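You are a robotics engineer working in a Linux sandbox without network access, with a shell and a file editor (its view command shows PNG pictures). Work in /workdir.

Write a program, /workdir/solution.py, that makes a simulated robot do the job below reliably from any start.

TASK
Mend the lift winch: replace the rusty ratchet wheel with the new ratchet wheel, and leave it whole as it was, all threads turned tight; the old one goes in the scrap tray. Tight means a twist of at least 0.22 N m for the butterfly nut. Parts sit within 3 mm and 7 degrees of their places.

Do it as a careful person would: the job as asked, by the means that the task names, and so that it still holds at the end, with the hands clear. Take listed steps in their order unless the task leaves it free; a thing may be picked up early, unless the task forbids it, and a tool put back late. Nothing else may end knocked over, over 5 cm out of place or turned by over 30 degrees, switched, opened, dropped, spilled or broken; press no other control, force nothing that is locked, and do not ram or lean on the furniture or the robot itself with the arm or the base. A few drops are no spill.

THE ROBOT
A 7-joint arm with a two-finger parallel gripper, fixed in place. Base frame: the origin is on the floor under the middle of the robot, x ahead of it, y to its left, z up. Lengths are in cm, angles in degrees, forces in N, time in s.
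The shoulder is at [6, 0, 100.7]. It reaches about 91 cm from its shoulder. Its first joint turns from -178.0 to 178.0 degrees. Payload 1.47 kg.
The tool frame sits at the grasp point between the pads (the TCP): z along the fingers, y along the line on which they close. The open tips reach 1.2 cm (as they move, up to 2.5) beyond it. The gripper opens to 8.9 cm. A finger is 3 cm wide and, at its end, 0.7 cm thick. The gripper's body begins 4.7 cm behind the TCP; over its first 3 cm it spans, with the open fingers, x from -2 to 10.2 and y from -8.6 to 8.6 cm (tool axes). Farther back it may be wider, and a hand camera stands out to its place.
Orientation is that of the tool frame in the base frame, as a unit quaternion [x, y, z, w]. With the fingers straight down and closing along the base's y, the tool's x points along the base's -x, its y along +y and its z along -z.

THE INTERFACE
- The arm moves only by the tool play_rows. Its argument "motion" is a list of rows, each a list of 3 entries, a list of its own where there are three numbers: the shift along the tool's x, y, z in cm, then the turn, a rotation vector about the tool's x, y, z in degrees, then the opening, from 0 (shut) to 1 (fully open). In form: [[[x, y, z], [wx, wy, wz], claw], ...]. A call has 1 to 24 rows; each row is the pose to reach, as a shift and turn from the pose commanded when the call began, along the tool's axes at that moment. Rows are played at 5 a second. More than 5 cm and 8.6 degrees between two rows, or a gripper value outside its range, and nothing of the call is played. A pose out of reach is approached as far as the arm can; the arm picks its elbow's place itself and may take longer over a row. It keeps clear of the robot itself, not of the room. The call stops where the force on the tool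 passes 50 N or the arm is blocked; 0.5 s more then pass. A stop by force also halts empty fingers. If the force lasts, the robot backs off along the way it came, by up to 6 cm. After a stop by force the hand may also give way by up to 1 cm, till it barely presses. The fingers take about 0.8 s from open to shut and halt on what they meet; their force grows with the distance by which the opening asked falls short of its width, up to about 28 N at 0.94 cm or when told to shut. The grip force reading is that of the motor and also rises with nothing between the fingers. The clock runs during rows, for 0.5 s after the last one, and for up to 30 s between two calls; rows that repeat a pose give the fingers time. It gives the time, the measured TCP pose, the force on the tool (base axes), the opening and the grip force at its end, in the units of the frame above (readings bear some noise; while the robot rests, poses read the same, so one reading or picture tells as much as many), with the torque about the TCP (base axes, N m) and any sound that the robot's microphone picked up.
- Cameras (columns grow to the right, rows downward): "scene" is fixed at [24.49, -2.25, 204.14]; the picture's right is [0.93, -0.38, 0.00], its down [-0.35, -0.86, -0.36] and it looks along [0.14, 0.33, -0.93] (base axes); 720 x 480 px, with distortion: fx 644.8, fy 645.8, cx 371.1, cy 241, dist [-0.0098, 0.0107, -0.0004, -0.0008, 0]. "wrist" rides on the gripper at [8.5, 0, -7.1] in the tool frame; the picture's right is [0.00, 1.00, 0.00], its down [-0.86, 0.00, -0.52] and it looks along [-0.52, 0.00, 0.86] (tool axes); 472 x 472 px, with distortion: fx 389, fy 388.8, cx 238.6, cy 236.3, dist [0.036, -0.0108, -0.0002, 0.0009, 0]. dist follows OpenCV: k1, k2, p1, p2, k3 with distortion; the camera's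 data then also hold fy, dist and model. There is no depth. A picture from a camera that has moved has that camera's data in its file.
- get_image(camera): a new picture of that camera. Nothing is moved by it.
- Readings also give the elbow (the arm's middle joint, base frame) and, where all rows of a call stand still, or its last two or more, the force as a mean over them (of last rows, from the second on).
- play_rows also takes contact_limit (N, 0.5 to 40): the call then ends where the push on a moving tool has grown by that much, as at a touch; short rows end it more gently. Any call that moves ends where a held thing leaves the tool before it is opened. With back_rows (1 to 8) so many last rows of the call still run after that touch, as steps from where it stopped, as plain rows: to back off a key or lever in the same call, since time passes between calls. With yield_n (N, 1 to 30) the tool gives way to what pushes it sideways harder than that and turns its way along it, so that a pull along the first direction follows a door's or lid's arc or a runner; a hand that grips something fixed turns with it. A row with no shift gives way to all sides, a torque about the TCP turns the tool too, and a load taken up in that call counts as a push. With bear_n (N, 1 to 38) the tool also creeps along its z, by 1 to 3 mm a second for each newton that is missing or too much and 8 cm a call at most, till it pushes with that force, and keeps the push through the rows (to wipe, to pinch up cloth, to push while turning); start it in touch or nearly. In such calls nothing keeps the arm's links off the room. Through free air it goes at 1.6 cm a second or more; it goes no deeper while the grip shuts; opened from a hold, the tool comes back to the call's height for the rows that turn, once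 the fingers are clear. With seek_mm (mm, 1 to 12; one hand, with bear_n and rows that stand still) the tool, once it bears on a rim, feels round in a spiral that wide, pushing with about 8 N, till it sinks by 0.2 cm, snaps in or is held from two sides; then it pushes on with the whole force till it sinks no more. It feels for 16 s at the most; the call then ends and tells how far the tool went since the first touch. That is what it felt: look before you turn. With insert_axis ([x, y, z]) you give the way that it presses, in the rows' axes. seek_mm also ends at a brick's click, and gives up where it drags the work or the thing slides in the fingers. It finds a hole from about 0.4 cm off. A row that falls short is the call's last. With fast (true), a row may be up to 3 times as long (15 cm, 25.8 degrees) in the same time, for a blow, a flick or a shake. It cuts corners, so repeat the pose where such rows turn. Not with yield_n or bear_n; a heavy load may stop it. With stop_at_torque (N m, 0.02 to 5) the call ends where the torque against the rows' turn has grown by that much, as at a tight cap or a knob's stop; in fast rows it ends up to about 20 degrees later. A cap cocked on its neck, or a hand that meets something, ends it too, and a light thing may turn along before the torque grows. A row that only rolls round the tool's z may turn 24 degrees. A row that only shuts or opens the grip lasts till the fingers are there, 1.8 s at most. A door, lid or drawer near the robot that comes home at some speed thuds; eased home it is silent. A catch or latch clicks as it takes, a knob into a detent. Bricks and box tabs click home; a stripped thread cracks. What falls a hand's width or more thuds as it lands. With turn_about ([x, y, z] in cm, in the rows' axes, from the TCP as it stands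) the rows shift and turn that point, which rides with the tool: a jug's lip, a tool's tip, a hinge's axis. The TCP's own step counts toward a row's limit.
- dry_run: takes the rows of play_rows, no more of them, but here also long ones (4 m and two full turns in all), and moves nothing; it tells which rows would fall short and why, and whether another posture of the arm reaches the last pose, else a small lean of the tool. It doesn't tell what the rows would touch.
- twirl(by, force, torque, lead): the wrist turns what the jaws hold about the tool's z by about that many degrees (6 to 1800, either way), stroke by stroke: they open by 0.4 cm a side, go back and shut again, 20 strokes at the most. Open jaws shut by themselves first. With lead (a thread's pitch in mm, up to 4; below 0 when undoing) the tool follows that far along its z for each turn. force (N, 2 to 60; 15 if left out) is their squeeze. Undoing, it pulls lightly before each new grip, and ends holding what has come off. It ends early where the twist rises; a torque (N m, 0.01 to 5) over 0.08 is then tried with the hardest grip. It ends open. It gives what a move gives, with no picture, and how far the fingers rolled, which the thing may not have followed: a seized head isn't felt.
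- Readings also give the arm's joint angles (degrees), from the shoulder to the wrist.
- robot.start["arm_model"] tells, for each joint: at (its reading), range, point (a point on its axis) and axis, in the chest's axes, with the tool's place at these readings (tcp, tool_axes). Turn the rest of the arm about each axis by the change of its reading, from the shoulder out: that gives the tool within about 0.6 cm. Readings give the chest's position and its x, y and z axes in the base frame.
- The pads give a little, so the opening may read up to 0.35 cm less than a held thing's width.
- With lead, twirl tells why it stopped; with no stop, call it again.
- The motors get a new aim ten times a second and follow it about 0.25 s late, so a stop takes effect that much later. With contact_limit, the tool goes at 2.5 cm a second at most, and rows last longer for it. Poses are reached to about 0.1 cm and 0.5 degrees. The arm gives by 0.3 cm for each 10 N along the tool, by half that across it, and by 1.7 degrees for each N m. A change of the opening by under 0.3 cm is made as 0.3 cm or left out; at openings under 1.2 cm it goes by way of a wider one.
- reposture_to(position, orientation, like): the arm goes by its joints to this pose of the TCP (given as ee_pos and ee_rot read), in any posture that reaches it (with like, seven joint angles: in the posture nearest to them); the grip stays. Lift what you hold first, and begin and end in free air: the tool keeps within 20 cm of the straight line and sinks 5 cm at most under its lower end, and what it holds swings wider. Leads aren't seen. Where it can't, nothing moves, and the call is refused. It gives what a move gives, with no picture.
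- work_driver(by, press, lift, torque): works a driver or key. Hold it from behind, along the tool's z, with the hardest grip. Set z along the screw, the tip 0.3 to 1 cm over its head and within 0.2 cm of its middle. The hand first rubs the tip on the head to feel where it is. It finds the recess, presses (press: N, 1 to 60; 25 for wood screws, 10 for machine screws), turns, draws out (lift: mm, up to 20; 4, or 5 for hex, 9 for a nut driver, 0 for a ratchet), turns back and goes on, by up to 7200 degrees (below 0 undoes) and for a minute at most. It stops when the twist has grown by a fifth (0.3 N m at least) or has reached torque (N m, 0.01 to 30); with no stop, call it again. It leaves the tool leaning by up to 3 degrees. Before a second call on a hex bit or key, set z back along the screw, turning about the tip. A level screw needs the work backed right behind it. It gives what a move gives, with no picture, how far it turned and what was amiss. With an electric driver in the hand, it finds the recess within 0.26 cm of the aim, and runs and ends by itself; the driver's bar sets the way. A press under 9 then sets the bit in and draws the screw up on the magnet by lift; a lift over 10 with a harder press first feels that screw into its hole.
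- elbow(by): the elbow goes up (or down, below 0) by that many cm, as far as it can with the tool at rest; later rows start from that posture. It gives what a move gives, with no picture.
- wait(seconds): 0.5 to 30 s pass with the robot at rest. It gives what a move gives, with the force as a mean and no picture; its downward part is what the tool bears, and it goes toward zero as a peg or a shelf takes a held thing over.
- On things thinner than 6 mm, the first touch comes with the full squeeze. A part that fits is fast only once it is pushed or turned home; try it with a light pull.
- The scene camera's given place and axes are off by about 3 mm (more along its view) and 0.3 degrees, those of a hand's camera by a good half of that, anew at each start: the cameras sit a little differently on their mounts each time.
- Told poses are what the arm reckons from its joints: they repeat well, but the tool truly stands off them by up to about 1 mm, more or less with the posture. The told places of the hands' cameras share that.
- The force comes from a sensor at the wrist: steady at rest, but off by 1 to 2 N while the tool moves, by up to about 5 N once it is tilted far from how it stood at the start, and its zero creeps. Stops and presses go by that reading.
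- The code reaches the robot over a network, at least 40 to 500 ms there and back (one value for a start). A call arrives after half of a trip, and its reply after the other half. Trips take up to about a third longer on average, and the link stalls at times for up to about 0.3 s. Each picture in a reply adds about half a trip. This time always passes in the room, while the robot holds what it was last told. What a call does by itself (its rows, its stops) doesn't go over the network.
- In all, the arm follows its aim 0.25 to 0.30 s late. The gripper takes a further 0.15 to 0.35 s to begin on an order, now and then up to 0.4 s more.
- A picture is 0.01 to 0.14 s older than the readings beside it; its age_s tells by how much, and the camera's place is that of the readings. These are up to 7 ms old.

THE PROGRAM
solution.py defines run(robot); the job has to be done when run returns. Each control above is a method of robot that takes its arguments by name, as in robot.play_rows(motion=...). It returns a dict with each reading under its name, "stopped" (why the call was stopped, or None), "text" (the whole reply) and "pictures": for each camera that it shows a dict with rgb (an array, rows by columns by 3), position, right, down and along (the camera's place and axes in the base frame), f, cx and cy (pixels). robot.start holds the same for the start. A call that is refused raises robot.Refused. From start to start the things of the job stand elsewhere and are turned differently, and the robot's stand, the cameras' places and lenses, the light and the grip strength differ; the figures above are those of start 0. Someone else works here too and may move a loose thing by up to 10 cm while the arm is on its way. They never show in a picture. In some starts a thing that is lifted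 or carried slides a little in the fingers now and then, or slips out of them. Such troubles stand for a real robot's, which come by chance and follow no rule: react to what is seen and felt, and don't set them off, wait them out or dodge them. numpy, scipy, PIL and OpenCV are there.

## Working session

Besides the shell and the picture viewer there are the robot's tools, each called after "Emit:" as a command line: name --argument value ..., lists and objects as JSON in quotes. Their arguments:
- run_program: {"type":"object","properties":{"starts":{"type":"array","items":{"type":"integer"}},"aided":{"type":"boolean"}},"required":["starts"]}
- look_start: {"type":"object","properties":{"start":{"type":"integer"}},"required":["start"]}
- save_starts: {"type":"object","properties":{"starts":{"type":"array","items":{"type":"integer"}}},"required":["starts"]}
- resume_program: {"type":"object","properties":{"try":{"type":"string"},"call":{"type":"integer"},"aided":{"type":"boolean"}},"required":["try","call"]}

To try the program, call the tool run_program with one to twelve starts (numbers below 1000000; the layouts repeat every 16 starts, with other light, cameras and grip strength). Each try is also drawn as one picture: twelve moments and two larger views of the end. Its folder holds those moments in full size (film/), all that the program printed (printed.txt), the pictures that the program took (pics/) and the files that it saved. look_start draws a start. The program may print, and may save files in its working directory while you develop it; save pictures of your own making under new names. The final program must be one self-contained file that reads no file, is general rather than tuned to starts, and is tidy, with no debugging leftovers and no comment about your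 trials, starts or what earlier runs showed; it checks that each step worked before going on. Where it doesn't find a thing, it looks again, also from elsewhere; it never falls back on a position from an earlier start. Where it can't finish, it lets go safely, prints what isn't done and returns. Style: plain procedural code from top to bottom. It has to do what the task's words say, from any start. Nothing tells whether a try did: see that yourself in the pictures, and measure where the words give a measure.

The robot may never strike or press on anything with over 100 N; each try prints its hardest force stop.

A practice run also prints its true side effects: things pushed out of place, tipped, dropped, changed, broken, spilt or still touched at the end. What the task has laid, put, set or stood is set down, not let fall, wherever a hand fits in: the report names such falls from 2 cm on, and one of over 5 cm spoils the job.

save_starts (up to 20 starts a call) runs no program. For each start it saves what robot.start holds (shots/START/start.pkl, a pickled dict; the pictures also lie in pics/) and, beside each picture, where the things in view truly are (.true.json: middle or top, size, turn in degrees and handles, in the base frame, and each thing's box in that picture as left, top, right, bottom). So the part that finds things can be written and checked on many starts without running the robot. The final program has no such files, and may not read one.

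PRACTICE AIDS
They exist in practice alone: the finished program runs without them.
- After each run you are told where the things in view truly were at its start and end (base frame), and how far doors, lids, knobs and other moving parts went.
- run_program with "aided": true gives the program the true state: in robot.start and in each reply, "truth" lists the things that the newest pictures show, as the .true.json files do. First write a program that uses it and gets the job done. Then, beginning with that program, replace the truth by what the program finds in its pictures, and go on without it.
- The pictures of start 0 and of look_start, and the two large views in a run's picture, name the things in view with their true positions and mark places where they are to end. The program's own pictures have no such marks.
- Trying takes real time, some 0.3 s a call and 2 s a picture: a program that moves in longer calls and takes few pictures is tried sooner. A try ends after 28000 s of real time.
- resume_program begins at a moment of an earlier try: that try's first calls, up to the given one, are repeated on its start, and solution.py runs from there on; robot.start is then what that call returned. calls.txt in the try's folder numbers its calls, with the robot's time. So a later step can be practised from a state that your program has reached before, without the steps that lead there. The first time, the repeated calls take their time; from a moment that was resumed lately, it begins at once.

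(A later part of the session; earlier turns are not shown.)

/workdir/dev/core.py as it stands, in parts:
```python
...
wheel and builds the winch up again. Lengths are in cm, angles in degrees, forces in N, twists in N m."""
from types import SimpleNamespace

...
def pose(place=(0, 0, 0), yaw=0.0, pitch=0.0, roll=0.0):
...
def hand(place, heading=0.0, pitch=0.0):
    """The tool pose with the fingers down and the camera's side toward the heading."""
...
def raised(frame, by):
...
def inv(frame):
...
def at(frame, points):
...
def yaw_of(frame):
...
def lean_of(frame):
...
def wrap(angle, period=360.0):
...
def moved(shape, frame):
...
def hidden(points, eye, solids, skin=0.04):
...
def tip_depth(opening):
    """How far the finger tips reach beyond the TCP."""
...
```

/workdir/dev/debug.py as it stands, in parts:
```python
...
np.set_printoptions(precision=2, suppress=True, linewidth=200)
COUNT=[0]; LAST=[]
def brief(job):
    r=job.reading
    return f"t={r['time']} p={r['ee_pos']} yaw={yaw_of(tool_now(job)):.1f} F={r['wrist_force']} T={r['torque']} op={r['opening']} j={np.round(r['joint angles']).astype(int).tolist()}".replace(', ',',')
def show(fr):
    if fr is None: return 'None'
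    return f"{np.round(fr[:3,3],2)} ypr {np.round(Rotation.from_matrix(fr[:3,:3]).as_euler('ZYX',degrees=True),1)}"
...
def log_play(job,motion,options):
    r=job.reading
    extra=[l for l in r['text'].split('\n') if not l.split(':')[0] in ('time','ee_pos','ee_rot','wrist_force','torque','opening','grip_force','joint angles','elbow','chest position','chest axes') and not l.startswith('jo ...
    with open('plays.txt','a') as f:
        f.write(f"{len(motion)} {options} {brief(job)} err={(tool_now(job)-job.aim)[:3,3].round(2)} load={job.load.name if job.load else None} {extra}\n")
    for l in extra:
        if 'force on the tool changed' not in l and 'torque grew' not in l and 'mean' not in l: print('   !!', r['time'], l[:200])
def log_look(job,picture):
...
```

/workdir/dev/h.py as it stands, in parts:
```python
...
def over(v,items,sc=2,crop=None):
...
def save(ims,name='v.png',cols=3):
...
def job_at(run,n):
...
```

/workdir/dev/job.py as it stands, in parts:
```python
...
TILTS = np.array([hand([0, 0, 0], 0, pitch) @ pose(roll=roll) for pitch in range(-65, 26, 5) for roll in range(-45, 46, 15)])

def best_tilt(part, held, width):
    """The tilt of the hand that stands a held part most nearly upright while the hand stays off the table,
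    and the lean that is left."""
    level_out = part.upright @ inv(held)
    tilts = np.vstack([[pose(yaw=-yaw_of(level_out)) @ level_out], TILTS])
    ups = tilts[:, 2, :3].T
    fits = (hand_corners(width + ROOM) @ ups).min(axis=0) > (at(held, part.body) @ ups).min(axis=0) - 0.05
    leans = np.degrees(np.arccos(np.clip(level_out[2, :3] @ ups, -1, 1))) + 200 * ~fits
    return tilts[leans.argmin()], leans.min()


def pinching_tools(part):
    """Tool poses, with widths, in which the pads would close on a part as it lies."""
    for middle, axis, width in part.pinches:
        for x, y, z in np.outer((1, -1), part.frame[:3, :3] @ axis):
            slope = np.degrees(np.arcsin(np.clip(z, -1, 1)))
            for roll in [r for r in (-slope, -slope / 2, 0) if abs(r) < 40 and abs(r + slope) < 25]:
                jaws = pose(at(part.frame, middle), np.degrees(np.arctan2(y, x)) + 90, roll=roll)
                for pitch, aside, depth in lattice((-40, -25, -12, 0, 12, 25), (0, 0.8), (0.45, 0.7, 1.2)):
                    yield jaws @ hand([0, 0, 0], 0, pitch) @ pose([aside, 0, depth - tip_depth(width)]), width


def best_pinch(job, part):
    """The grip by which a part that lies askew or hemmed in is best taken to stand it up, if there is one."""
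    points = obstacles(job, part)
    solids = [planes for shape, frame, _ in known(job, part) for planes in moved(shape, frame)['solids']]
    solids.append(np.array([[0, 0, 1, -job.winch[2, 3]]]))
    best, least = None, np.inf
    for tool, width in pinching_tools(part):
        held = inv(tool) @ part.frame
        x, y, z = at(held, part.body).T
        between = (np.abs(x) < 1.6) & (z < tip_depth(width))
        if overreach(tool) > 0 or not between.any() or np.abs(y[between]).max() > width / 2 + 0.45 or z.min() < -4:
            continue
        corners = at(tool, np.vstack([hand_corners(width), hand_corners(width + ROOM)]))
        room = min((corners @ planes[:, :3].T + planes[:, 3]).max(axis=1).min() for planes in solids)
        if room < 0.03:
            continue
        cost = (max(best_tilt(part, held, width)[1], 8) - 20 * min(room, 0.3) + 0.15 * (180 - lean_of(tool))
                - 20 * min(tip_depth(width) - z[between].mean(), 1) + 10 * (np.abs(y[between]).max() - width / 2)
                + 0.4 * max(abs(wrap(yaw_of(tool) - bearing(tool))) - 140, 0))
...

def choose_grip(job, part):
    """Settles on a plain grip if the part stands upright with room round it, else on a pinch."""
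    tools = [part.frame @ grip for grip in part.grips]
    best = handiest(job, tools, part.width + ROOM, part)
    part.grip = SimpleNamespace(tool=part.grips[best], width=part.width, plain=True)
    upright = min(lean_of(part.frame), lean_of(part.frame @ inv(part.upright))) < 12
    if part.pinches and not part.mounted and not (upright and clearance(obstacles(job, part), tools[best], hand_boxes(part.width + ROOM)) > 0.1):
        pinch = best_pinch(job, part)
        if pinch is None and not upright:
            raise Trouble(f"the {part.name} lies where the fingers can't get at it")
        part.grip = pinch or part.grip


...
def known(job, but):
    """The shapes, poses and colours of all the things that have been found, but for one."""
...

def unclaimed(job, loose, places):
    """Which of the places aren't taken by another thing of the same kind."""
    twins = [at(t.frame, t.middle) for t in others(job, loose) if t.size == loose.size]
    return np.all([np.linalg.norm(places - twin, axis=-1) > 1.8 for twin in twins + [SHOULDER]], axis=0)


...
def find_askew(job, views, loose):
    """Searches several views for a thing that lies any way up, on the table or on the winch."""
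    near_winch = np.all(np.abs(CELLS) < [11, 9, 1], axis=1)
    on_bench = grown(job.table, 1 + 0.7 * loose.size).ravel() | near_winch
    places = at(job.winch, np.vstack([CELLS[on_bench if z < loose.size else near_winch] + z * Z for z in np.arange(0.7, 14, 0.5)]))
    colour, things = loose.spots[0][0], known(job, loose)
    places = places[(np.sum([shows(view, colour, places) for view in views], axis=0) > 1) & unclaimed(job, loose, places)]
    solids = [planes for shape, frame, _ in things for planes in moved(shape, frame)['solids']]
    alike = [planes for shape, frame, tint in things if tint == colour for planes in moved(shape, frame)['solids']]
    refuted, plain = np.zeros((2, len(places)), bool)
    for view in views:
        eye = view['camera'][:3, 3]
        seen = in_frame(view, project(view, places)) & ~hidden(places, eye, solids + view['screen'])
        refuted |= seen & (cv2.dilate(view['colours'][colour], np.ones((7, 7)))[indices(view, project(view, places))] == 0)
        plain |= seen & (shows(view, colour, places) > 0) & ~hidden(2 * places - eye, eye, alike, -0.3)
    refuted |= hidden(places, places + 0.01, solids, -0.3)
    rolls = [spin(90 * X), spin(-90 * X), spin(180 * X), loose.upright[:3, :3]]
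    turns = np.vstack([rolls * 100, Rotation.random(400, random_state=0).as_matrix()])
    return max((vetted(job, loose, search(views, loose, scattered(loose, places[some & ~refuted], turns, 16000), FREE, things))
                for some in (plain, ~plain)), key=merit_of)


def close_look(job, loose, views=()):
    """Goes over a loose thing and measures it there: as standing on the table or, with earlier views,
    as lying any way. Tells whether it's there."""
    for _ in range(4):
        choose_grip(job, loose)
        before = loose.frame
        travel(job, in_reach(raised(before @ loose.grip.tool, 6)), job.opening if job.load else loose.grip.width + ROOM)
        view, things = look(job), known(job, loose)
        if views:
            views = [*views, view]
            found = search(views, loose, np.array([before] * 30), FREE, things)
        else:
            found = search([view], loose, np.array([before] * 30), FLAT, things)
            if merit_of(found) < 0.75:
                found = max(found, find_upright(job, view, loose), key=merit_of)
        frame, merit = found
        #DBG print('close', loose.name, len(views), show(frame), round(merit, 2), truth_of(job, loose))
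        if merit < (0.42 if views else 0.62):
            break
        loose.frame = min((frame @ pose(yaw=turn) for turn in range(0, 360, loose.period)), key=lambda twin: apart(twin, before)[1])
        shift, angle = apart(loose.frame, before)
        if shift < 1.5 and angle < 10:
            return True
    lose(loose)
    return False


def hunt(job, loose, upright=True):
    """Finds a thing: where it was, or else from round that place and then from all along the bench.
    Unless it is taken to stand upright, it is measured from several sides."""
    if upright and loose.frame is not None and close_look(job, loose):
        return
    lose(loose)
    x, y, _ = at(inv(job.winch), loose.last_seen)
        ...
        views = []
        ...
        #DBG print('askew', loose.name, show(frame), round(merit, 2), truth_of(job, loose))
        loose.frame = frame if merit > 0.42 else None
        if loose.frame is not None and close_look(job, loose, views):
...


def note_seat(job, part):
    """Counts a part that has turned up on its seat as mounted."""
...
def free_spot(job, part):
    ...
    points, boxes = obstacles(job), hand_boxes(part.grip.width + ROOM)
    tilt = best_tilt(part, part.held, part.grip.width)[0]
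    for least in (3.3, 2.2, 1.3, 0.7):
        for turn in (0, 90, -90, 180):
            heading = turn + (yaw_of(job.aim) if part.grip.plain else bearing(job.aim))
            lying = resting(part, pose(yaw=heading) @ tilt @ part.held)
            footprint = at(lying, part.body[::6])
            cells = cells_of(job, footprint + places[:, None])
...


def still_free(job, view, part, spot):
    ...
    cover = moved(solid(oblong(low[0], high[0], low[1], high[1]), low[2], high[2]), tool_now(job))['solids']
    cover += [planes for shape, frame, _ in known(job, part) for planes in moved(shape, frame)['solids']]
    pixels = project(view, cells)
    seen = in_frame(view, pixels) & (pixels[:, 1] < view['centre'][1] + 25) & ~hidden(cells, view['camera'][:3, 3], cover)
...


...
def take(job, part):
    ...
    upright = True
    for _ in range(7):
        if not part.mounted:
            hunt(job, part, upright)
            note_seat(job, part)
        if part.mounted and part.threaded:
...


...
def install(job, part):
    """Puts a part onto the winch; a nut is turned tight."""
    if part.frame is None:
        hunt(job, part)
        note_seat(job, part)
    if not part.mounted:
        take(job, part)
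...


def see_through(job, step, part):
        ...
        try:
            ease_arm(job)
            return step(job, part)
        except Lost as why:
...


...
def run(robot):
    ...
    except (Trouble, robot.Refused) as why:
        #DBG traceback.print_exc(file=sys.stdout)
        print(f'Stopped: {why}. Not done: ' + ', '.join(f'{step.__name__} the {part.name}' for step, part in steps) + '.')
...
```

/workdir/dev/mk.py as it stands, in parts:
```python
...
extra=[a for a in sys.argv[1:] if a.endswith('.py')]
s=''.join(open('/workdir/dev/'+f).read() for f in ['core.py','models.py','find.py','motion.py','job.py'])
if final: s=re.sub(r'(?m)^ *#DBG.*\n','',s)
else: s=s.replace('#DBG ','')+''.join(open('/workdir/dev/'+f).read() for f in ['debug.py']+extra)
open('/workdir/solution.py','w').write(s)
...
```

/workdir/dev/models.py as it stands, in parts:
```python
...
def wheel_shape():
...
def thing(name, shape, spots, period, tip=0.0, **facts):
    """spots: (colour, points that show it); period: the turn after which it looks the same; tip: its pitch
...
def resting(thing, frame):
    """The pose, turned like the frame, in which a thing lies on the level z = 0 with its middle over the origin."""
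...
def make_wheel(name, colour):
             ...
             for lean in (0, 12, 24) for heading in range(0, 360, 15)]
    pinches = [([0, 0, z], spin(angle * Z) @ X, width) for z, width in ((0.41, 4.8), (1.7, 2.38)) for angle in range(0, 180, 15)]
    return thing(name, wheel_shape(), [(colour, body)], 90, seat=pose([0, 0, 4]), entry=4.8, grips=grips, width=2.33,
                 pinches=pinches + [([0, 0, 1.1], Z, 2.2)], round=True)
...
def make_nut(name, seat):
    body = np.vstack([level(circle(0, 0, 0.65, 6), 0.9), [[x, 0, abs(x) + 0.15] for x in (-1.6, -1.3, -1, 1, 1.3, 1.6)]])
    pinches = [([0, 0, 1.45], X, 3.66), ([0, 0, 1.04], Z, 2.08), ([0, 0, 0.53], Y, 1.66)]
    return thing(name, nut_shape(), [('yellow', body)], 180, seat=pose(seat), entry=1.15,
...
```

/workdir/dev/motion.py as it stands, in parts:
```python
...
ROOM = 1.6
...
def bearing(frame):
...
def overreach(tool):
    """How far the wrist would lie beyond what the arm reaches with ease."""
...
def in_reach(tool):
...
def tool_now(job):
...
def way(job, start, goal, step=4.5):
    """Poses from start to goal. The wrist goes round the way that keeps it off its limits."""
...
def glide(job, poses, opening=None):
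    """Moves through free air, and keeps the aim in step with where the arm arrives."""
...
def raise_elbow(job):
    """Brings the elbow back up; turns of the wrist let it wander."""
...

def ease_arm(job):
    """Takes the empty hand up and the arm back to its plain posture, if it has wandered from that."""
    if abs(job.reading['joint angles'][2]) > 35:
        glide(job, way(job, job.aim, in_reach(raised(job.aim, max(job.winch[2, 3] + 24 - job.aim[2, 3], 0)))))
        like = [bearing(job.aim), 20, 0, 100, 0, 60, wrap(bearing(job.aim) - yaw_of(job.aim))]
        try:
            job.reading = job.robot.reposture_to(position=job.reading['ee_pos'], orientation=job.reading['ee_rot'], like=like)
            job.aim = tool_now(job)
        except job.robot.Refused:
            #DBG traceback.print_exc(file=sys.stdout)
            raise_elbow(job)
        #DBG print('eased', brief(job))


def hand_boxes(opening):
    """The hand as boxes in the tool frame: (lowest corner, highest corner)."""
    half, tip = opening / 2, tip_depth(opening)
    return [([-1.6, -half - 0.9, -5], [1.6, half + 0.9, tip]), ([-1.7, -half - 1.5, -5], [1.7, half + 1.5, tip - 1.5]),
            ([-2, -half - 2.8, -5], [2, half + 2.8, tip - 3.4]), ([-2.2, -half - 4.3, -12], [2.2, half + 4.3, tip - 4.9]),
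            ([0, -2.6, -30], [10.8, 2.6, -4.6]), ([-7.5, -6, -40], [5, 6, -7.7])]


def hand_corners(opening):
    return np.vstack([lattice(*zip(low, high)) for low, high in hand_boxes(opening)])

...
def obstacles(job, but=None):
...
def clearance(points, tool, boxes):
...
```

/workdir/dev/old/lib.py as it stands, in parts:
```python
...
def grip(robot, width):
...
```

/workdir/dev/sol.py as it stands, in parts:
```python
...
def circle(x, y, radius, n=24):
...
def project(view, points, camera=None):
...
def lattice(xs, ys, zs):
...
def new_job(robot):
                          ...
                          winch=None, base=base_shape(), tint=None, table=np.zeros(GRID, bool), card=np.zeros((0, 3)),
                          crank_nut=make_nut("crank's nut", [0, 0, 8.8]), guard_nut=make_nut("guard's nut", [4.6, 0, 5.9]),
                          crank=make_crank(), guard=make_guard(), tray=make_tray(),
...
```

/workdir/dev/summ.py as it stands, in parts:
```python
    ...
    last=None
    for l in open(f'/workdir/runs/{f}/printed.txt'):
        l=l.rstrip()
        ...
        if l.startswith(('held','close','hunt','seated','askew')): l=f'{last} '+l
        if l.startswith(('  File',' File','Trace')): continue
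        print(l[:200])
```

```bash
cd /workdir/dev && for s in 2 3 5 6; do python3 summ.py 013_start$s | grep -E "^(####|DROP|RECOV|pinch|lay|no grip|eased|.v[0-9]*. (askew|held|close)| !!)" | sed -E "s/\(\[[0-9., -]*80\.9\], [-0-9.]*, 0\), //; s/np.float64//; s/crank's nut/nut/" | cut -c1-175; done; tail -n 12 ../runs/013_start12/plays.txt | head -3 | cut -c1-250
```

```text
######### 013_start2
DROP crank_nut 0 [ 12.3 1.6 11.4 -18.2] 142.9
eased t=150.2 yaw=-2.1 F=[1.0,1.5,0.0] op=2.02 j=[13,-13,15,138,36,30,-2]
[v09] askew nut [47.95 25.42 74.89] ypr [-20.5 -12. 90.5] 0.88 [([47.5, 24.4, 74.8], 160.0, 90)]
pinch nut ('[48.33 24.16 76.94] ypr [ -20.4 0. -179.5]', 2.08, (75.0)) 56.34
[v10] close nut 4 [47.94 25.41 74.86] ypr [-20.3 -11.5 90.3] 0.87 [([47.5, 24.4, 74.8], 160.0, 90)]
[v11] held nut was [-0.83 -1.04 2.1 ] ypr [ -0. 12. -90.] now [-0.75 -1.01 2.1 ] ypr [ -0.4 12. -90. ] 0.48 [([53.5, 30.7, 81.2], -137.0, 74)]
lay nut True -0.07 [([53.4, 30.6, 75.1], -136.0, 74)]
[v12] close nut 0 [54.21 30.55 74.05] ypr [24.2 0. 0. ] 0.38 [([54.0, 30.2, 74.7], -140.0, 122)]
[v15] askew nut [53.48 31.02 75.29] ypr [-140.8 -0.3 -120. ] 0.85 [([54.0, 30.2, 74.7], -140.0, 122)]
pinch nut ('[54.78 29.42 76.56] ypr [-50.8 0. 180. ]', 3.66, (59.95)) 47.86
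[v16] close nut 4 [53.49 30.98 75.41] ypr [-140.4 -1.5 -123. ] 0.84 [([54.0, 30.2, 74.7], -140.0, 122)]
[v17] held nut was [-2.04 -0. 1.2 ] ypr [90. 0.3 60.1] now [-1.97 -0.06 1.2 ] ypr [89.3 0.3 60.1] 0.64 [([44.2, 16.0, 81.1], -57.0, 57)]
lay nut True 0.18 [([44.1, 15.9, 75.2], -57.0, 59)]
[v18] close nut 0 [44.74 17.39 74.05] ypr [104.5 0. 0. ] 0.4 [([45.1, 16.5, 74.7], -59.0, 122)]
 !! 260.8 out of reach, approached as far as the arm can: row 9 (row 9: joint 6, 7 at its end (1 is at the shoulder); short by 0.3 cm and 7.0 degrees)
[v21] askew nut [44.3 16.16 75.28] ypr [120.7 1.2 119.8] 0.88 [([45.1, 16.5, 74.7], -59.0, 122)]
pinch nut ('[46.08 17.2 76.55] ypr [ 30.7 0. 180. ]', 3.66, (59.77)) 47.88
[v22] close nut 4 [44.31 16.17 75.28] ypr [120.6 -0.1 120.9] 0.86 [([45.1, 16.5, 74.7], -59.0, 122)]
[v23] held nut was [-2.11 -0.01 1.21] ypr [-90. -1.2 -60. ] now [-2.12 -0.06 1.21] ypr [-90.6 -1.2 -60. ] 0.7 [([44.2, 16.6, 81.2], -67.0, 61)]
lay nut True -0.02 [([44.2, 16.5, 75.2], -67.0, 63)]
[v24] close nut 0 [44.9 16.74 74.05] ypr [137.2 0. 0. ] 0.33 [([45.2, 17.0, 74.7], -66.0, 122)]
[v27] askew nut [44.35 16.73 75.21] ypr [111.2 -3.9 117.7] 0.81 [([45.2, 17.0, 74.7], -66.0, 122)]
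pinch nut ('[46.27 17.53 76.54] ypr [ 21.2 0. 180. ]', 3.66, (57.61)) 45.98
[v28] close nut 4 [44.34 16.76 75.22] ypr [113.8 -0.3 120.7] 0.82 [([45.2, 17.0, 74.7], -66.0, 122)]
[v29] held nut was [-2.13 0.05 1.39] ypr [-90. 3.9 -62.1] now [-2.2 -0.03 1.39] ypr [-90.9 3.9 -62.1] 0.67 [([44.5, 16.3, 81.1], -63.0, 59)]
 !! 336.8 out of reach, approached as far as the arm can: row 7 (row 7: joint 5 at its end (1 is at the shoulder); short by 0.4 cm and 0.0 degrees)
lay nut False 1.34 [([44.6, 16.2, 76.6], -63.0, 59)]
[v30] held nut was [-2.21 0.05 1.39] ypr [-90. 3.9 -62.1] now [-2.22 -0.02 1.39] ypr [-91.1 3.9 -62.1] 0.7 [([48.5, 9.5, 81.2], -63.0, 59)]
lay nut True -0.00 [([48.4, 9.5, 75.2], -63.0, 62)]
[v31] close nut 0 [48.99 10.19 74.05] ypr [109.7 0. 0. ] 0.36 [([49.4, 10.0, 74.7], -64.0, 122)]
[v34] askew nut [48.54 9.73 75.27] ypr [115.9 0. 121.7] 0.83 [([49.4, 10.0, 74.7], -64.0, 122)]
pinch nut None inf
######### 013_start3
DROP crank_nut 0 [-12. -2.6 12.6 -36.1] 142.0
eased t=149.3 yaw=74.3 F=[1.5,-1.9,0.8] op=2.0 j=[17,-14,51,138,-43,19,42]
[v09] askew nut [29.91 53.39 74.9 ] ypr [-124.8 10. 94.4] 0.84 [([29.0, 54.0, 74.8], 55.0, 90)]
pinch nut ('[29.04 54.02 76.91] ypr [-34.8 -12. 180. ]', 3.66, (57.34)) 45.67
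[v10] close nut 4 [29.91 53.37 74.89] ypr [-124.5 10.5 91.5] 0.8 [([29.0, 54.0, 74.8], 55.0, 90)]
[v11] held nut was [0.57 0.02 2.12] ypr [ 92.1 -9.8 -97.8] now [0.49 0.09 2.12] ypr [ 92. -9.8 -97.8] 0.65 [([18.1, 57.6, 81.3], 150.0, 56)]
lay nut True 0.02 [([18.0, 57.7, 75.3], 150.0, 56)]
[v12] close nut 0 [17.22 56.45 74.02] ypr [168.6 0. 0. ] 0.4 [([17.4, 56.5, 74.7], 161.0, 122)]
[v15] askew nut [17.74 57.33 75.3 ] ypr [ 161.1 -0.1 -122.9] 0.83 [([17.4, 56.5, 74.7], 161.0, 122)]
pinch nut ('[17.09 55.42 76.51] ypr [-108.9 0. 180. ]', 3.66, (62.92)) 63.34
[v16] close nut 4 [17.73 57.32 75.33] ypr [ 161.2 -0. -124.2] 0.86 [([17.4, 56.5, 74.7], 161.0, 122)]
[v17] held nut was [-2.05 -0. 1.18] ypr [90. 0.1 56.8] now [-2.16 0.1 1.08] ypr [89.6 0.1 56.9] 0.55 [([13.1, 56.2, 81.2], -10.0, 59)]
lay nut True -0.06 [([13.2, 56.2, 75.2], -10.0, 63)]
[v18] close nut 0 [13.5 56.94 74.02] ypr [4.7 0. 0. ] 0.33 [([13.3, 57.4, 74.7], -7.0, 122)]
 !! 256.0 out of reach, approached as far as the arm can: row 2 (row 2: joint 6 at its end (1 is at the shoulder); short by 2.2 cm and 6.0 degrees)
 !! 257.7 out of reach, approached as far as the arm can: row 1 (row 1: joint 6 at its end (1 is at the shoulder); short by 1.0 cm and 6.0 degrees)
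 !! 259.5 out of reach, approached as far as the arm can: row 1 (row 1: joint 6 at its end (1 is at the shoulder); short by 0.1 cm and 3.0 degrees)
[v21] askew nut [13.29 56.53 75.15] ypr [173.1 -1.3 124.8] 0.76 [([13.3, 57.4, 74.7], -7.0, 122)]
pinch nut None inf
 !! 265.9 out of reach, approached as far as the arm can: row 1 (row 1: joint 6 at its end (1 is at the shoulder); short by 2.4 cm and 0.0 degrees)
######### 013_start5
DROP crank_nut 0 [-14.5 -2.6 9.8 0. ] 152.8
eased t=161.4 yaw=130.2 F=[-0.3,0.3,0.3] op=1.99 j=[58,-5,1,120,0,64,-71]
pinch nut None inf
[v08] close nut 0 [28.6 37.6 74. ] ypr [129.8 0. 0. ] 0.87 [([28.6, 37.6, 75.0], 130.0, 0)]
DROP crank_nut 1 [-16.6 1.4 9.5 -46.6] 183.6
pinch nut ('[33.4 43.32 77.16] ypr [ 90.9 12. 180. ]', 3.66, (0.0)) -8.92
[v10] close nut 0 [33.39 42.95 74. ] ypr [-178.5 0. 0. ] 0.72 [([33.4, 42.9, 75.0], 2.0, 0)]
[v11] held nut was [ 0.28 -0. 3.12] ypr [-90. 0. 168.1] now [ 0.21 -0. 3.12] ypr [-89.7 0. 168.1] 0.75 [([33.9, 47.4, 81.0], -32.0, 1)]
lay nut True 0.04 [([34.1, 47.4, 75.1], -32.0, 1)]
[v12] close nut 0 [34.11 47.41 74. ] ypr [147.5 0. 0. ] 0.78 [([34.1, 47.4, 75.0], -32.0, 0)]
DROP crank_nut 2 [-11.6 0.5 12.1 -22.5] 242.9
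pinch nut ('[35.99 45.25 76.6 ] ypr [ 79.2 0. 180. ]', 1.66, (0.0)) -13.67
[v15] close nut 0 [35.89 43.92 74. ] ypr [-105.4 0. 0. ] 0.53 [([36.0, 44.5, 75.0], -108.0, 180)]
[v16] askew nut [36.04 44.57 76.01] ypr [-108.1 0.1 -179.5] 0.89 [([36.0, 44.5, 75.0], -108.0, 180)]
pinch nut ('[36.3 45.41 77.36] ypr [ 71.6 25. 179.4]', 1.66, (94.85)) 80.11
[v17] close nut 4 [36.03 44.56 76.05] ypr [-108.2 0.8 -179.4] 0.82 [([36.0, 44.5, 75.0], -108.0, 180)]
[v18] held nut was [-0.23 0. 1.66] ypr [180. -25.1 -0. ] now [-0.35 -0.01 1.66] ypr [179.4 -25.1 -0. ] 0.71 [([37.9, 59.6, 81.8], -119.0, 95)]
lay nut True -0.07 [([37.9, 59.7, 75.9], -119.0, 96)]
[v19] close nut 0 [36.47 57.45 74. ] ypr [-122.7 0. 0. ] 0.95 [([36.5, 57.4, 75.0], 58.0, 0)]
[v20] close nut 0 [36.48 57.45 74. ] ypr [-122.8 0. 0. ] 0.87 [([36.5, 57.4, 75.0], 58.0, 0)]
DROP crank_nut 3 [ 4.4 4.7 15.5 0. ] 322.2
[v23] askew nut [55.82 37.35 75.25] ypr [ 95.3 -0.2 -121.1] 0.94 [([54.8, 37.2, 74.7], -85.0, 122)]
pinch nut None inf
######### 013_start6
DROP crank_nut 0 [-16. 1.3 12.5 0. ] 144.2
pinch nut ('[ 49.68 -24.43 77.34] ypr [132.1 -40. 180. ]', 3.66, (0.0)) 3.87
[v08] close nut 0 [ 49.33 -24.1 74.04] ypr [-138.3 0. 0. ] 0.86 [([49.4, -24.0, 75.0], 42.0, 0)]
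[v09] held nut was [-1.7 0. 2.86] ypr [ -90. -0. -140.] now [-1.86 -0.02 2.86] ypr [ -90.3 0. -140. ] 0.77 [([52.7, -20.2, 81.0], -119.0, 1)]
lay nut True -0.10 [([52.9, -20.3, 75.0], -119.0, 1)]
[v10] close nut 0 [ 52.78 -20.24 74.04] ypr [61.2 0. 0. ] 0.83 [([52.9, -20.2, 75.0], -119.0, 0)]
DROP crank_nut 1 [ 0.3 3.1 15.5 0. ] 198.9
[v13] askew nut [ 44.81 -37.71 74.87] ypr [-123.3 -10.2 -91.5] 0.83 [([45.7, -38.3, 74.8], 57.0, 90)]
pinch nut ('[ 46.02 -38.52 76.83] ypr [-33.3 0. 180. ]', 3.66, (31.46)) 14.68
[v14] close nut 4 [ 44.81 -37.69 74.91] ypr [-123.7 -10.9 -90.6] 0.79 [([45.7, -38.3, 74.8], 57.0, 90)]
[v15] held nut was [-1.44 -0.01 1.91] ypr [90. 10.2 88.7] now [-1.53 0.01 1.9 ] ypr [89.6 10.2 90.5] 0.69 [([49.4, -21.8, 81.3], 38.0, 31)]
lay nut True -0.07 [([49.5, -22.0, 75.3], 38.0, 34)]
pinch nut ('[ 50.13 -21.41 76.64] ypr [ 37.2 0. 180. ]', 1.66, (1.20e-06)) -13.67
[v16] close nut 0 [ 48.81 -21.39 74.04] ypr [-142.1 0. 0. ] 0.86 [([48.9, -21.4, 75.0], 37.0, 0)]
[v17] held nut was [-0.78 0. 2.56] ypr [180. 0.1 180. ] now [-0.86 0.03 2.56] ypr [-179.8 0.1 180. ] 0.79 [([50.3, -19.8, 81.1], -26.0, 0)]
lay nut True -0.00 [([50.4, -19.9, 75.0], -26.0, 0)]
[v18] close nut 0 [ 50.33 -19.86 74.04] ypr [153.8 0. 0. ] 0.9 [([50.4, -19.9, 75.0], -26.0, 0)]
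DROP crank_nut 2 [ 12.6 3.6 9.4 -42.7] 292.0
eased t=301.4 yaw=-30.1 F=[1.2,-2.3,0.2] op=2.01 j=[-117,-16,53,150,-19,-12,3]
[v20] close nut 0 [ 33.15 -47. 74.04] ypr [14. 0. 0.] 0.51 [([33.4, -46.9, 75.3], -6.0, 46)]
[v22] askew nut [ 32.72 -47.33 74.6 ] ypr [173.7 -37.6 28. ] 0.85 [([33.4, -46.9, 75.3], -6.0, 46)]
pinch nut ('[ 34.21 -47.18 77.62] ypr [-92.4 -11.4 160.8]', 3.66, (6.90)) -1.60
[v23] close nut 4 [ 32.76 -47.34 74.62] ypr [173.9 -37. 28.4] 0.83 [([33.4, -46.9, 75.3], -6.0, 46)]
[v24] held nut was [-0.41 0.41 3.31] ypr [ 86. 18.4 -164.6] now [-0.43 0.48 3.31] ypr [ 85.8 18.4 -164.6] 0.72 [([21.3, -38.2, 81.0], 35.0, 8)]
lay nut True 0.06 [([21.2, -38.2, 75.1], 35.0, 7)]
[v25] close nut 0 [ 21.19 -38.38 74.04] ypr [-145.4 0. 0. ] 0.82 [([21.3, -38.4, 75.0], 35.0, 0)]
DROP crank_nut 3 [-16.7 0.9 9.6 0. ] 366.3
eased t=375.5 yaw=-145.1 F=[-0.2,-0.3,-0.8] op=2.01 j=[-12,3,-16,112,0,66,117]
pinch nut ('[ 48.8 -22.16 77.53] ypr [-54.5 -40. 180. ]', 3.66, (0.0)) -2.06
[v27] close nut 0 [ 49.17 -22.64 74.04] ypr [35.5 0. 0. ] 0.91 [([49.3, -22.7, 75.0], 35.0, 0)]
[v28] held nut was [-1.68 0. 3.09] ypr [ -90. 0. -140.] now [-1.74 -0.03 3.21] ypr [ -89.6 -0. -139.3] 0.82 [([51.1, -19.1, 81.1], 62.0, 1)]
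lay nut True -0.15 [([51.0, -19.1, 75.0], 62.0, 1)]
[v29] close nut 0 [ 50.98 -19.07 74.04] ypr [62.5 0. 0. ] 0.82 [([51.0, -19.0, 75.0], 62.0, 0)]
[v30] held nut was [-0.06 -0. 3.64] ypr [ 0. -0.3 -180. ] now [-0.05 -0.03 3.64] ypr [ -0. -0.3 180. ] 0.5 [([51.3, -18.6, 81.0], 62.0, 0)]
lay nut True 0.01 [([51.3, -18.6, 75.0], 62.0, 0)]
RECOVERED crank_nut 421.8 [([51.3, -18.6, 75.0], 62.0, 0)]
DROP crank 0 [12.2 -2. 10.4 0. ] 437.4
eased t=449.0 yaw=44.9 F=[-0.4,0.2,-0.4] op=3.4 j=[-55,-2,-8,117,0,65,-108]
[v33] askew crank [ 25.88 -42.02 74.64] ypr [-135.4 23.4 0.1] 0.75 [([28.0, -40.0, 79.4], -135.0, 23)]
pinch crank ('[ 27.82 -40.09 79.8 ] ypr [-135.4 12. -179.9]', 1.8, (2.41e-06)) -16.39
[v34] close crank 4 [ 25.86 -42.02 74.64] ypr [-135.2 23.2 -0.4] 0.74 [([28.0, -40.0, 79.4], -135.0, 23)]
[v35] held crank was [3.79 0. 4.44] ypr [ 0. -11.2 -180. ] now [3.8 0.12 4.26] ypr [ 0.1 -11.3 180. ] 0.77 [([53.0, -30.9, 82.9], -62.0, 9)]
lay crank True 0.24 [([53.0, -31.0, 76.8], -62.0, 9)]
[v36] close crank 0 [ 55.46 -35.3 74.36] ypr [-60.2 -12.8 0. ] 0.83 [([52.9, -30.8, 76.5], -60.0, 13)]
DROP crank 1 [ 13.4 3.5 9.6 -20.6] 509.9
[v39] askew crank [ 37.41 -46.58 75.51] ypr [ 16.7 -1.8 -90.3] 0.79 [([32.1, -44.7, 75.3], 17.0, 90)]
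pinch crank ('[ 32.27 -45.65 77.52] ypr [-163.4 -12. -179.7]', 0.42, (40.73)) 16.53
[v40] close crank 4 [ 37.39 -46.55 75.58] ypr [ 16.9 -2.3 -90.1] 0.77 [([32.1, -44.7, 75.3], 17.0, 90)]
[v41] held crank was [-4.93 -2.35 0.99] ypr [180. 13.7 90. ] now [-5. -2.4 0.98] ypr [179.8 13.4 90. ] 0.51 [([51.0, -31.7, 83.8], 110.0, 47)]
lay crank True 0.16 [([51.0, -31.7, 77.8], 110.0, 47)]
[v42] close crank 0 [ 49.57 -26.56 74.36] ypr [102.4 -12.8 -0. ] 0.29 [([49.8, -31.4, 75.3], 117.0, 90)]
[v45] askew crank [ 50.57 -25.78 75.53] ypr [117. -1.3 -92.1] 0.87 [([49.8, -31.4, 75.3], 117.0, 90)]
pinch crank ('[ 50.12 -36.63 77.16] ypr [-153. 12. -180.]', 2.24, (15.34)) -7.39
[v46] close crank 4 [ 50.56 -25.79 75.55] ypr [117. -1.7 -91.9] 0.86 [([49.8, -31.4, 75.3], 117.0, 90)]
[v47] held crank was [-4.81 9.46 2.74] ypr [ 90.3 1.3 100.1] now [-4.53 9.54 3.64] ypr [ 88.9 1.2 109.8] 0.73 [([60.6, -37.2, 82.9], -143.0, 6)]
lay crank True -0.18 [([60.4, -37.0, 77.0], -143.0, 12)]
[v48] close crank 0 [ 55.57 -39.3 74.36] ypr [-152.9 -12.8 0. ] 0.64 [([60.2, -36.8, 76.5], -151.0, 13)]
DROP crank 2 [ 12.2 0.5 12.7 -35.9] 638.4
eased t=646.8 yaw=-43.5 F=[0.4,-1.3,-0.1] op=3.4 j=[-28,-20,-38,146,-40,14,16]
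[v50] close crank 0 [ 29.14 -46.06 74.36] ypr [140.9 -12.8 0. ] 0.81 [([33.2, -49.3, 76.5], 141.0, 13)]
[v51] held crank was [-3.92 0. 3.7 ] ypr [180. 0.1 180. ] now [-3.96 0.03 3.68] ypr [-179.9 0.7 -180. ] 0.58 [([56.1, -38.5, 82.4], 141.0, 13)]
lay crank True -0.05 [([56.2, -38.5, 76.6], 141.0, 12)]
RECOVERED crank 676.3 [([56.2, -38.5, 76.5], 141.0, 13)]
eased t=682.7 yaw=-38.9 F=[-1.0,0.1,-1.3] op=3.43 j=[-37,50,-2,39,2,103,1]
DROP guard_nut 0 [-11.5 -0.5 9.1 -46.2] 791.4
eased t=800.0 yaw=-80.4 F=[0.3,-1.8,-0.8] op=2.01 j=[-66,-14,47,136,-48,49,96]
[v54] askew guard's nut [ 44.37 -28.31 74.54] ypr [-76.9 -44.9 -11.2] 0.77 [([44.5, -27.5, 75.3], -77.0, 46), ([51.3, -18.6, 75.0], 62.0, 0)]
pinch guard's nut None inf
7 {'contact_limit': 4} t=128.0 p=[48.06,50.92,88.06] yaw=140.4 F=[-0.3,-0.4,0.2] T=[0.07,-0.05,-0.01] op=0.39 j=[46,43,7,69,-5,68,-87] err=[-0.04  0.02 -0.08] load=None []
5 {} t=130.0 p=[48.07,50.86,93.92] yaw=140.4 F=[-0.3,-0.6,0.4] T=[0.1,-0.06,0.0] op=0.39 j=[46,42,8,62,-5,76,-87] err=[-0.03 -0.04 -0.08] load=crank's nut []
24 {} t=135.4 p=[40.36,57.58,93.96] yaw=11.0 F=[-0.8,1.1,0.2] T=[-0.11,-0.05,-0.09] op=0.39 j=[94,45,-34,74,-22,64,74] err=[ 0.02  0.04 -0.04] load=crank's nut []
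```

```bash
cd /workdir/dev && python3 - <<'E'
s=open('job.py').read()
a=s.index("def best_tilt(part, held, width):"); b=s.index("def choose_grip(job, part):")
s=s[:a]+'''def best_tilt(part, held, width):
    """How best to set a held part down: the hand's tilt, how far the part stays over the table when the
    fingers touch it first, and a cost that counts this and the lean that is left."""
    level_out = part.upright @ inv(held)
    tilts = np.vstack([[pose(yaw=-yaw_of(level_out)) @ level_out], TILTS])
    ups = tilts[:, 2, :3].T
    heights, lowest = hand_corners(width) @ ups, (at(held, part.body) @ ups).min(axis=0)
    gaps = np.maximum(lowest - heights[:8].min(axis=0), 0)
    costs = np.degrees(np.arccos(np.clip(level_out[2, :3] @ ups, -1, 1))) + 8 * gaps
    costs += 200 * ((gaps > 1.4) | (heights[8:].min(axis=0) < lowest - gaps - 0.05))
    return tilts[costs.argmin()], gaps[costs.argmin()], costs.min()


def pinches(job, part):
    """The ways in which the pads could close on a part as it lies: cost, tool pose and width."""
    for middle, axis, width in part.pinches:
        corners, tip = hand_corners(width), tip_depth(width)
        for across in np.outer((1, -1), part.frame[:3, :3] @ axis):
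            slope = np.degrees(np.arcsin(np.clip(across[2], -1, 1)))
            for roll, pitch, _ in lattice([0] if abs(slope) < 5 else [-slope, 0], (-45, -30, -15, 0, 15, 25, 33), [0]):
                jaws = pose(at(part.frame, middle), np.degrees(np.arctan2(across[1], across[0])) + 90, roll=roll) @ hand([0, 0, 0], 0, pitch)
                if abs(roll) > 40 or abs(roll + slope) > 25 or overreach(jaws @ pose(-2 * Z)) > 0:
                    continue
                for aside, _, depth in lattice((-1.1, -0.7, 0, 0.7, 1.1), [0], (0.3, 0.45, 0.7, 1.2)):
                    tool = jaws @ pose([aside, 0, depth - tip])
                    held, room = inv(tool) @ part.frame, at(tool, corners)[:, 2].min() - job.winch[2, 3]
                    x, y, z = at(held, part.body).T
                    bulge = np.abs(y[(np.abs(x) < 1.7) & (z < tip + 0.1)]).max(initial=0) - width / 2
                    if room > -0.1 and abs(bulge) < 0.4 and z.min() > -4:
                        cost = (max(best_tilt(part, held, width)[2], 10) + 10 * abs(bulge) + 0.1 * (180 - lean_of(tool))
                                - 20 * min(1.5 - abs(aside), depth, 0.8) - 20 * min(room, 0.2)
                                + 0.3 * max(abs(wrap(yaw_of(tool) - bearing(tool))) - 140, 0))
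                        yield cost, tool, width


def best_pinch(job, part):
    """The grip by which a part that lies askew or hemmed in is best taken to stand it up, if there is one."""
    points, solids = obstacles(job, part), solids_of(known(job, part))
    for cost, tool, width in sorted(pinches(job, part), key=lambda pinch: pinch[0]):
        corners = at(tool, np.vstack([hand_corners(width), hand_corners(width + ROOM)]))
        if (all(clearance(points, raised(tool, up), hand_boxes(width + ROOM)) > 0.05 for up in (0, 2, 4))
                and not hidden(corners, corners + 0.01 * Z, solids).any()):
            #DBG print('pinch', part.name, show(tool), width, 'in hand', at(inv(tool) @ part.frame, part.middle).round(2), np.round(best_tilt(part, inv(tool) @ part.frame, width)[1:], 1), round(cost))
            return SimpleNamespace(tool=inv(part.frame) @ tool, width=width, plain=False)
    #DBG print('pinch', part.name, 'none')
    return None


'''+s[b:]
s=s.replace('''def unclaimed(job, loose, places):''','''def solids_of(things):
    return [planes for shape, frame, _ in things for planes in moved(shape, frame)['solids']]


def unclaimed(job, loose, places):''')
s=s.replace('''    solids = [planes for shape, frame, _ in things for planes in moved(shape, frame)['solids']]
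    alike = [planes for shape, frame, tint in things if tint == colour for planes in moved(shape, frame)['solids']]
''','''    solids, alike = solids_of(things), solids_of([other for other in things if other[2] == colour])
''')
s=s.replace("    cover += [planes for shape, frame, _ in known(job, part) for planes in moved(shape, frame)['solids']]\n","    cover += solids_of(known(job, part))\n")
s=s.replace('''    tilt = best_tilt(part, part.held, part.grip.width)[0]
    for least in (3.3, 2.2, 1.3, 0.7):
        for turn in (0, 90, -90, 180):
            heading = turn + (yaw_of(job.aim) if part.grip.plain else bearing(job.aim))
            lying = resting(part, pose(yaw=heading) @ tilt @ part.held)
''','''    tilt, gap, _ = best_tilt(part, part.held, part.grip.width)
    headings = yaw_of(job.aim) + np.array([0, 90, -90, 180]) if lean_of(tilt) > 150 else bearing(job.aim) + np.array([90, -90, 120, -120])
    for least in (3.3, 2.2, 1.3, 0.7):
        for heading in headings:
            lying = raised(resting(part, pose(yaw=heading) @ tilt @ part.held), gap)
''')
s=s.replace("(0.42 if views else 0.62)","(0.52 if views else 0.62)").replace("frame if merit > 0.42 else None","frame if merit > 0.52 else None")
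s=s.replace('''    for _ in range(7):
        if not part.mounted:
            hunt(job, part, upright)''','''    for _ in range(7):
        ease_arm(job)
        if not part.mounted:
            hunt(job, part, upright)''')
s=s.replace('''    if part.frame is None:
        hunt(job, part)
        note_seat(job, part)''','''    if part.frame is None:
        ease_arm(job)
        hunt(job, part)
        note_seat(job, part)''')
s=s.replace('''            ease_arm(job)
            return step(job, part)''','''            return step(job, part)''')
open('job.py','w').write(s)

s=open('motion.py').read()
a=s.index("def ease_arm(job):"); b=s.index("def hand_boxes(opening):")
s=s[:a]+'''def ease_arm(job):
    """Takes the empty hand up and the arm back to its plain posture, if it has wandered from that."""
    angles = job.reading['joint angles']
    if abs(angles[2]) > 35 or abs(angles[4]) > 60 or angles[5] < 10:
        up = raised(job.aim, max(job.winch[2, 3] + 24 - job.aim[2, 3], 0))
        glide(job, way(job, job.aim, in_reach(up)))
        turn = np.clip(wrap(bearing(up) - yaw_of(up)), -120, 120)
        goal = in_reach(hand(up[:3, 3], bearing(up) - turn))
        glide(job, way(job, job.aim, goal))
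        try:
            job.reading = job.robot.reposture_to(position=goal[:3, 3].tolist(), like=[bearing(goal), 20, 0, 100, 0, 60, turn],
                                                 orientation=Rotation.from_matrix(goal[:3, :3]).as_quat().tolist())
            job.aim = tool_now(job)
        except job.robot.Refused:
            #DBG traceback.print_exc(file=LOG)
            raise_elbow(job)
        #DBG print('eased', angles, brief(job))


'''+s[b:]
s=s.replace('''def hand_corners(opening):''','''@cache
def hand_corners(opening):''')
open('motion.py','w').write(s)
s=open('core.py').read()
s=s.replace("from types import","from functools import cache\nfrom types import")
open('core.py','w').write(s)
s=open('models.py').read()
s=s.replace("pinches = [([0, 0, 1.45], X, 3.66), ([0, 0, 1.04], Z, 2.08), ([0, 0, 0.53], Y, 1.66)]","pinches = [([0, 0, 1.3], X, 3.68), ([0, 0, 1.04], Z, 2.08), ([0, 0, 0.53], Y, 1.66)] + [([x, 0, 1.55], Y, 0.4) for x in (-1.35, 1.35)]")
s=s.replace("for angle in range(0, 180, 15)]\n    return thing(name, wheel_shape()","for angle in range(0, 180, 30)]\n    return thing(name, wheel_shape()")
open('models.py','w').write(s)
s=open('debug.py').read()
s=s.replace("COUNT=[0]; LAST=[]","""COUNT=[0]; LAST=[]
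import builtins, os
LOG=sys.stdout if os.getcwd().endswith('/dev') else open('log.txt','a',buffering=1)
def print(*a,**k):
    builtins.print(*a,**k,file=LOG)
    if LOG is not sys.stdout and str(a[0]).startswith(('Stopped','The new','Beginning')): builtins.print(*a,**k)""")
s=s.replace("and 'mean' not in l","and 'mean' not in l and 'stops so far' not in l")
open('debug.py','w').write(s)
for f in ('job.py','drop.py'):
    s=open(f).read().replace("file=sys.stdout","file=LOG"); open(f,'w').write(s)
s=open('summ.py').read()
s=s.replace("printed.txt","log.txt").replace("        if l.startswith(('  File'","        l=re.sub(r'\\(\\[[0-9., -]*80\\.9\\], [-0-9.]*, 0\\), ','',l).replace('np.float64','')\n        if l.startswith(('  File'")
open('summ.py','w').write(s)
E
python3 mk.py && cat > t13.py <<'E'
from h import *
import time
for run,n,name,p,ypr in [('013_start2',34,'crank_nut',[48.54,9.73,75.27],[115.9,0,121.7]),('013_start2',21,'crank_nut',[44.3,16.16,75.28],[120.7,1.2,119.8]),('013_start2',9,'crank_nut',[47.95,25.42,74.89],[-20.5,-12,90.5]),('013_start3',21,'crank_nut',[13.29,56.53,75.15],[173.1,-1.3,124.8]),
   ('013_start3',9,'crank_nut',[29.91,53.39,74.9],[-124.8,10,94.4]),('013_start4',11,'crank_nut',[54.74,45.58,75.25],[159,-0.7,-123.7]),('013_start5',23,'crank_nut',[55.82,37.35,75.25],[95.3,-0.2,-121.1]),
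   ('013_start6',54,'guard_nut',[44.37,-28.31,74.54],[-76.9,-44.9,-11.2]),('013_start6',39,'crank',[37.41,-46.58,75.51],[16.7,-1.8,-90.3]),('011_start0',14,'crank_nut',[48.1,55.7,74.93],[59.8,-17.2,-89.9])]:
    job,v=job_at(run,n); th=getattr(job,name); th.frame=pose(p,*ypr)
    print(run,n,'uv',at(inv(job.winch),at(th.frame,th.middle)).round(1),'lean',round(lean_of(th.frame)),'zdir',round(wrap(np.degrees(np.arctan2(th.frame[1,2],th.frame[0,2]))-yaw_of(job.winch))),'card v',at(inv(job.winch),job.card)[:,1].min().round(1),end=' ')
    t=time.time(); best_pinch(job,th); print('   ',round(time.time()-t,1))
E
python3 t13.py
```

```text
013_start2 34 uv [24.8 -7.9  0.6] lean 122 zdir 71 card v 20.0 pinch crank's nut [49.43 10.16 76.84] ypr [ 25.9  15.  180. ] 3.68 in hand [0.58 0.   2.11] [ 0.7 51.9] 47
    0.0
013_start2 21 uv [17.2 -6.3  0.6] lean 120 zdir 75 card v 20.0 pinch crank's nut [45.17 16.66 76.89] ypr [ 30.7  15.  180. ] 3.68 in hand [ 0.58 -0.    2.11] [ 0.6 49.9] 44
    0.0
013_start2 9 uv [13.4  0.8  0.8] lean 90 zdir -65 card v 20.0 pinch crank's nut [47.69 24.71 77.09] ypr [-110.5   15.   180. ] 3.68 in hand [0.98 0.   2.02] [ 1.1 24.2] 14
    0.1
013_start3 21 uv [-29.2  -4.9   0.5] lean 125 zdir 129 card v 17.5 pinch crank's nut [13.39 57.5  76.82] ypr [ 83.1  25.  180. ] 3.68 in hand [0.98 0.   2.12] [ 1.  47.5] 46
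    0.0
013_start3 9 uv [-15.8   3.7   0.8] lean 94 zdir -171 card v 17.5 pinch crank's nut [28.72 54.24 77.07] ypr [145.2  33.  180. ] 3.68 in hand [ 0.99 -0.    2.05] [ 1.2 11.5] 4
    0.1
013_start4 11 uv [-1.2 15.   0.6] lean 124 zdir -66 card v 15.0 pinch crank's nut none
    0.0
013_start5 23 uv [ 4.4 15.1  0.6] lean 121 zdir -130 card v 14.6 pinch crank's nut none
    0.1
013_start6 54 uv [-10.    0.8   1.3] lean 46 zdir -138 card v 17.4 pinch guard's nut [ 44.94 -28.8   78.33] ypr [  95.1    0.  -172.1] 0.4 in hand [ 1.38 -0.    3.  ] [0.6 4.6] -5
    0.1
013_start6 39 uv [14.5  0.5  1.1] lean 90 zdir -118 card v 17.4 pinch crank [ 32.41 -45.63  77.26] ypr [-163.3  -15.  -180. ] 0.42 in hand [4.25 2.62 3.28] [ 0.  40.4] 24
    0.1
011_start0 14 uv [-4.4 18.1  0.9] lean 90 zdir -166 card v 15.5 pinch crank's nut none
    0.2
```

```bash
cd /workdir/dev && cat > t14.py <<'E'
from h import *
ims=[]
for run,ns in [('013_start4',(9,10,11)),('013_start5',(21,22,23))]:
    for n in ns:
        job,v=job_at(run,n)
        im=over(v,[],1)
        c=job.card[job.card[:,2]<job.winch[2,3]+1.5].copy(); c[:,2]=job.winch[2,3]
        for x,y in project(v,c): cv2.circle(im,(int(x),int(y)),1,(255,0,0),-1)
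        ims.append(im)
save(ims)
job,v=job_at('013_start2',21); th=job.crank_nut; th.frame=pose([44.3,16.16,75.28],120.7,1.2,119.8)
for c,t,w in sorted(pinches(job,th),key=lambda p:p[0])[:12]: print(round(c),show(t),w,at(inv(t)@th.frame,[0,0,1.3]).round(2),np.round(best_tilt(th,inv(t)@th.frame,w)[1:],1))
E
python3 t14.py
```

```text
31 [45.49 16.85 77.03] ypr [ 30.7  33.  180. ] 3.68 [ 1.1  -0.    2.14] [ 1.  34.5]
32 [45.42 16.81 76.9 ] ypr [ 30.7  33.  180. ] 3.68 [ 1.1  -0.    1.99] [ 1.  35.1]
37 [45.2  16.68 77.04] ypr [ 30.7  25.  180. ] 3.68 [1.1  0.   2.14] [ 1.  42.4]
38 [45.51 16.86 76.87] ypr [ 30.7  25.  180. ] 3.68 [0.7  0.   2.14] [ 0.6 39.6]
38 [45.14 16.65 76.91] ypr [ 30.7  25.  180. ] 3.68 [1.1  0.   1.99] [ 1. 43.]
44 [45.17 16.66 76.89] ypr [ 30.7  15.  180. ] 3.68 [0.7  0.   2.14] [ 0.6 49.9]
45 [45.14 16.64 76.74] ypr [ 30.7  15.  180. ] 3.68 [ 0.7  -0.    1.99] [ 0.7 50.5]
45 [44.84 16.47 76.99] ypr [ 30.7  15.  180. ] 3.68 [ 1.1  -0.    2.14] [ 1.  52.7]
46 [44.81 16.45 76.84] ypr [ 30.7  15.  180. ] 3.68 [ 1.1  -0.    1.99] [ 1.1 53.3]
48 [45.88 17.08 76.63] ypr [ 30.7   0.  180. ] 3.68 [-0.7   0.    1.99] [ 0.  59.8]
49 [46.22 17.29 76.63] ypr [ 30.7   0.  180. ] 3.68 [-1.1   0.    1.99] [ 0.  59.8]
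50 [45.88 17.08 76.78] ypr [ 30.7   0.  180. ] 3.68 [-0.7   0.    2.14] [ 0.  59.8]
```

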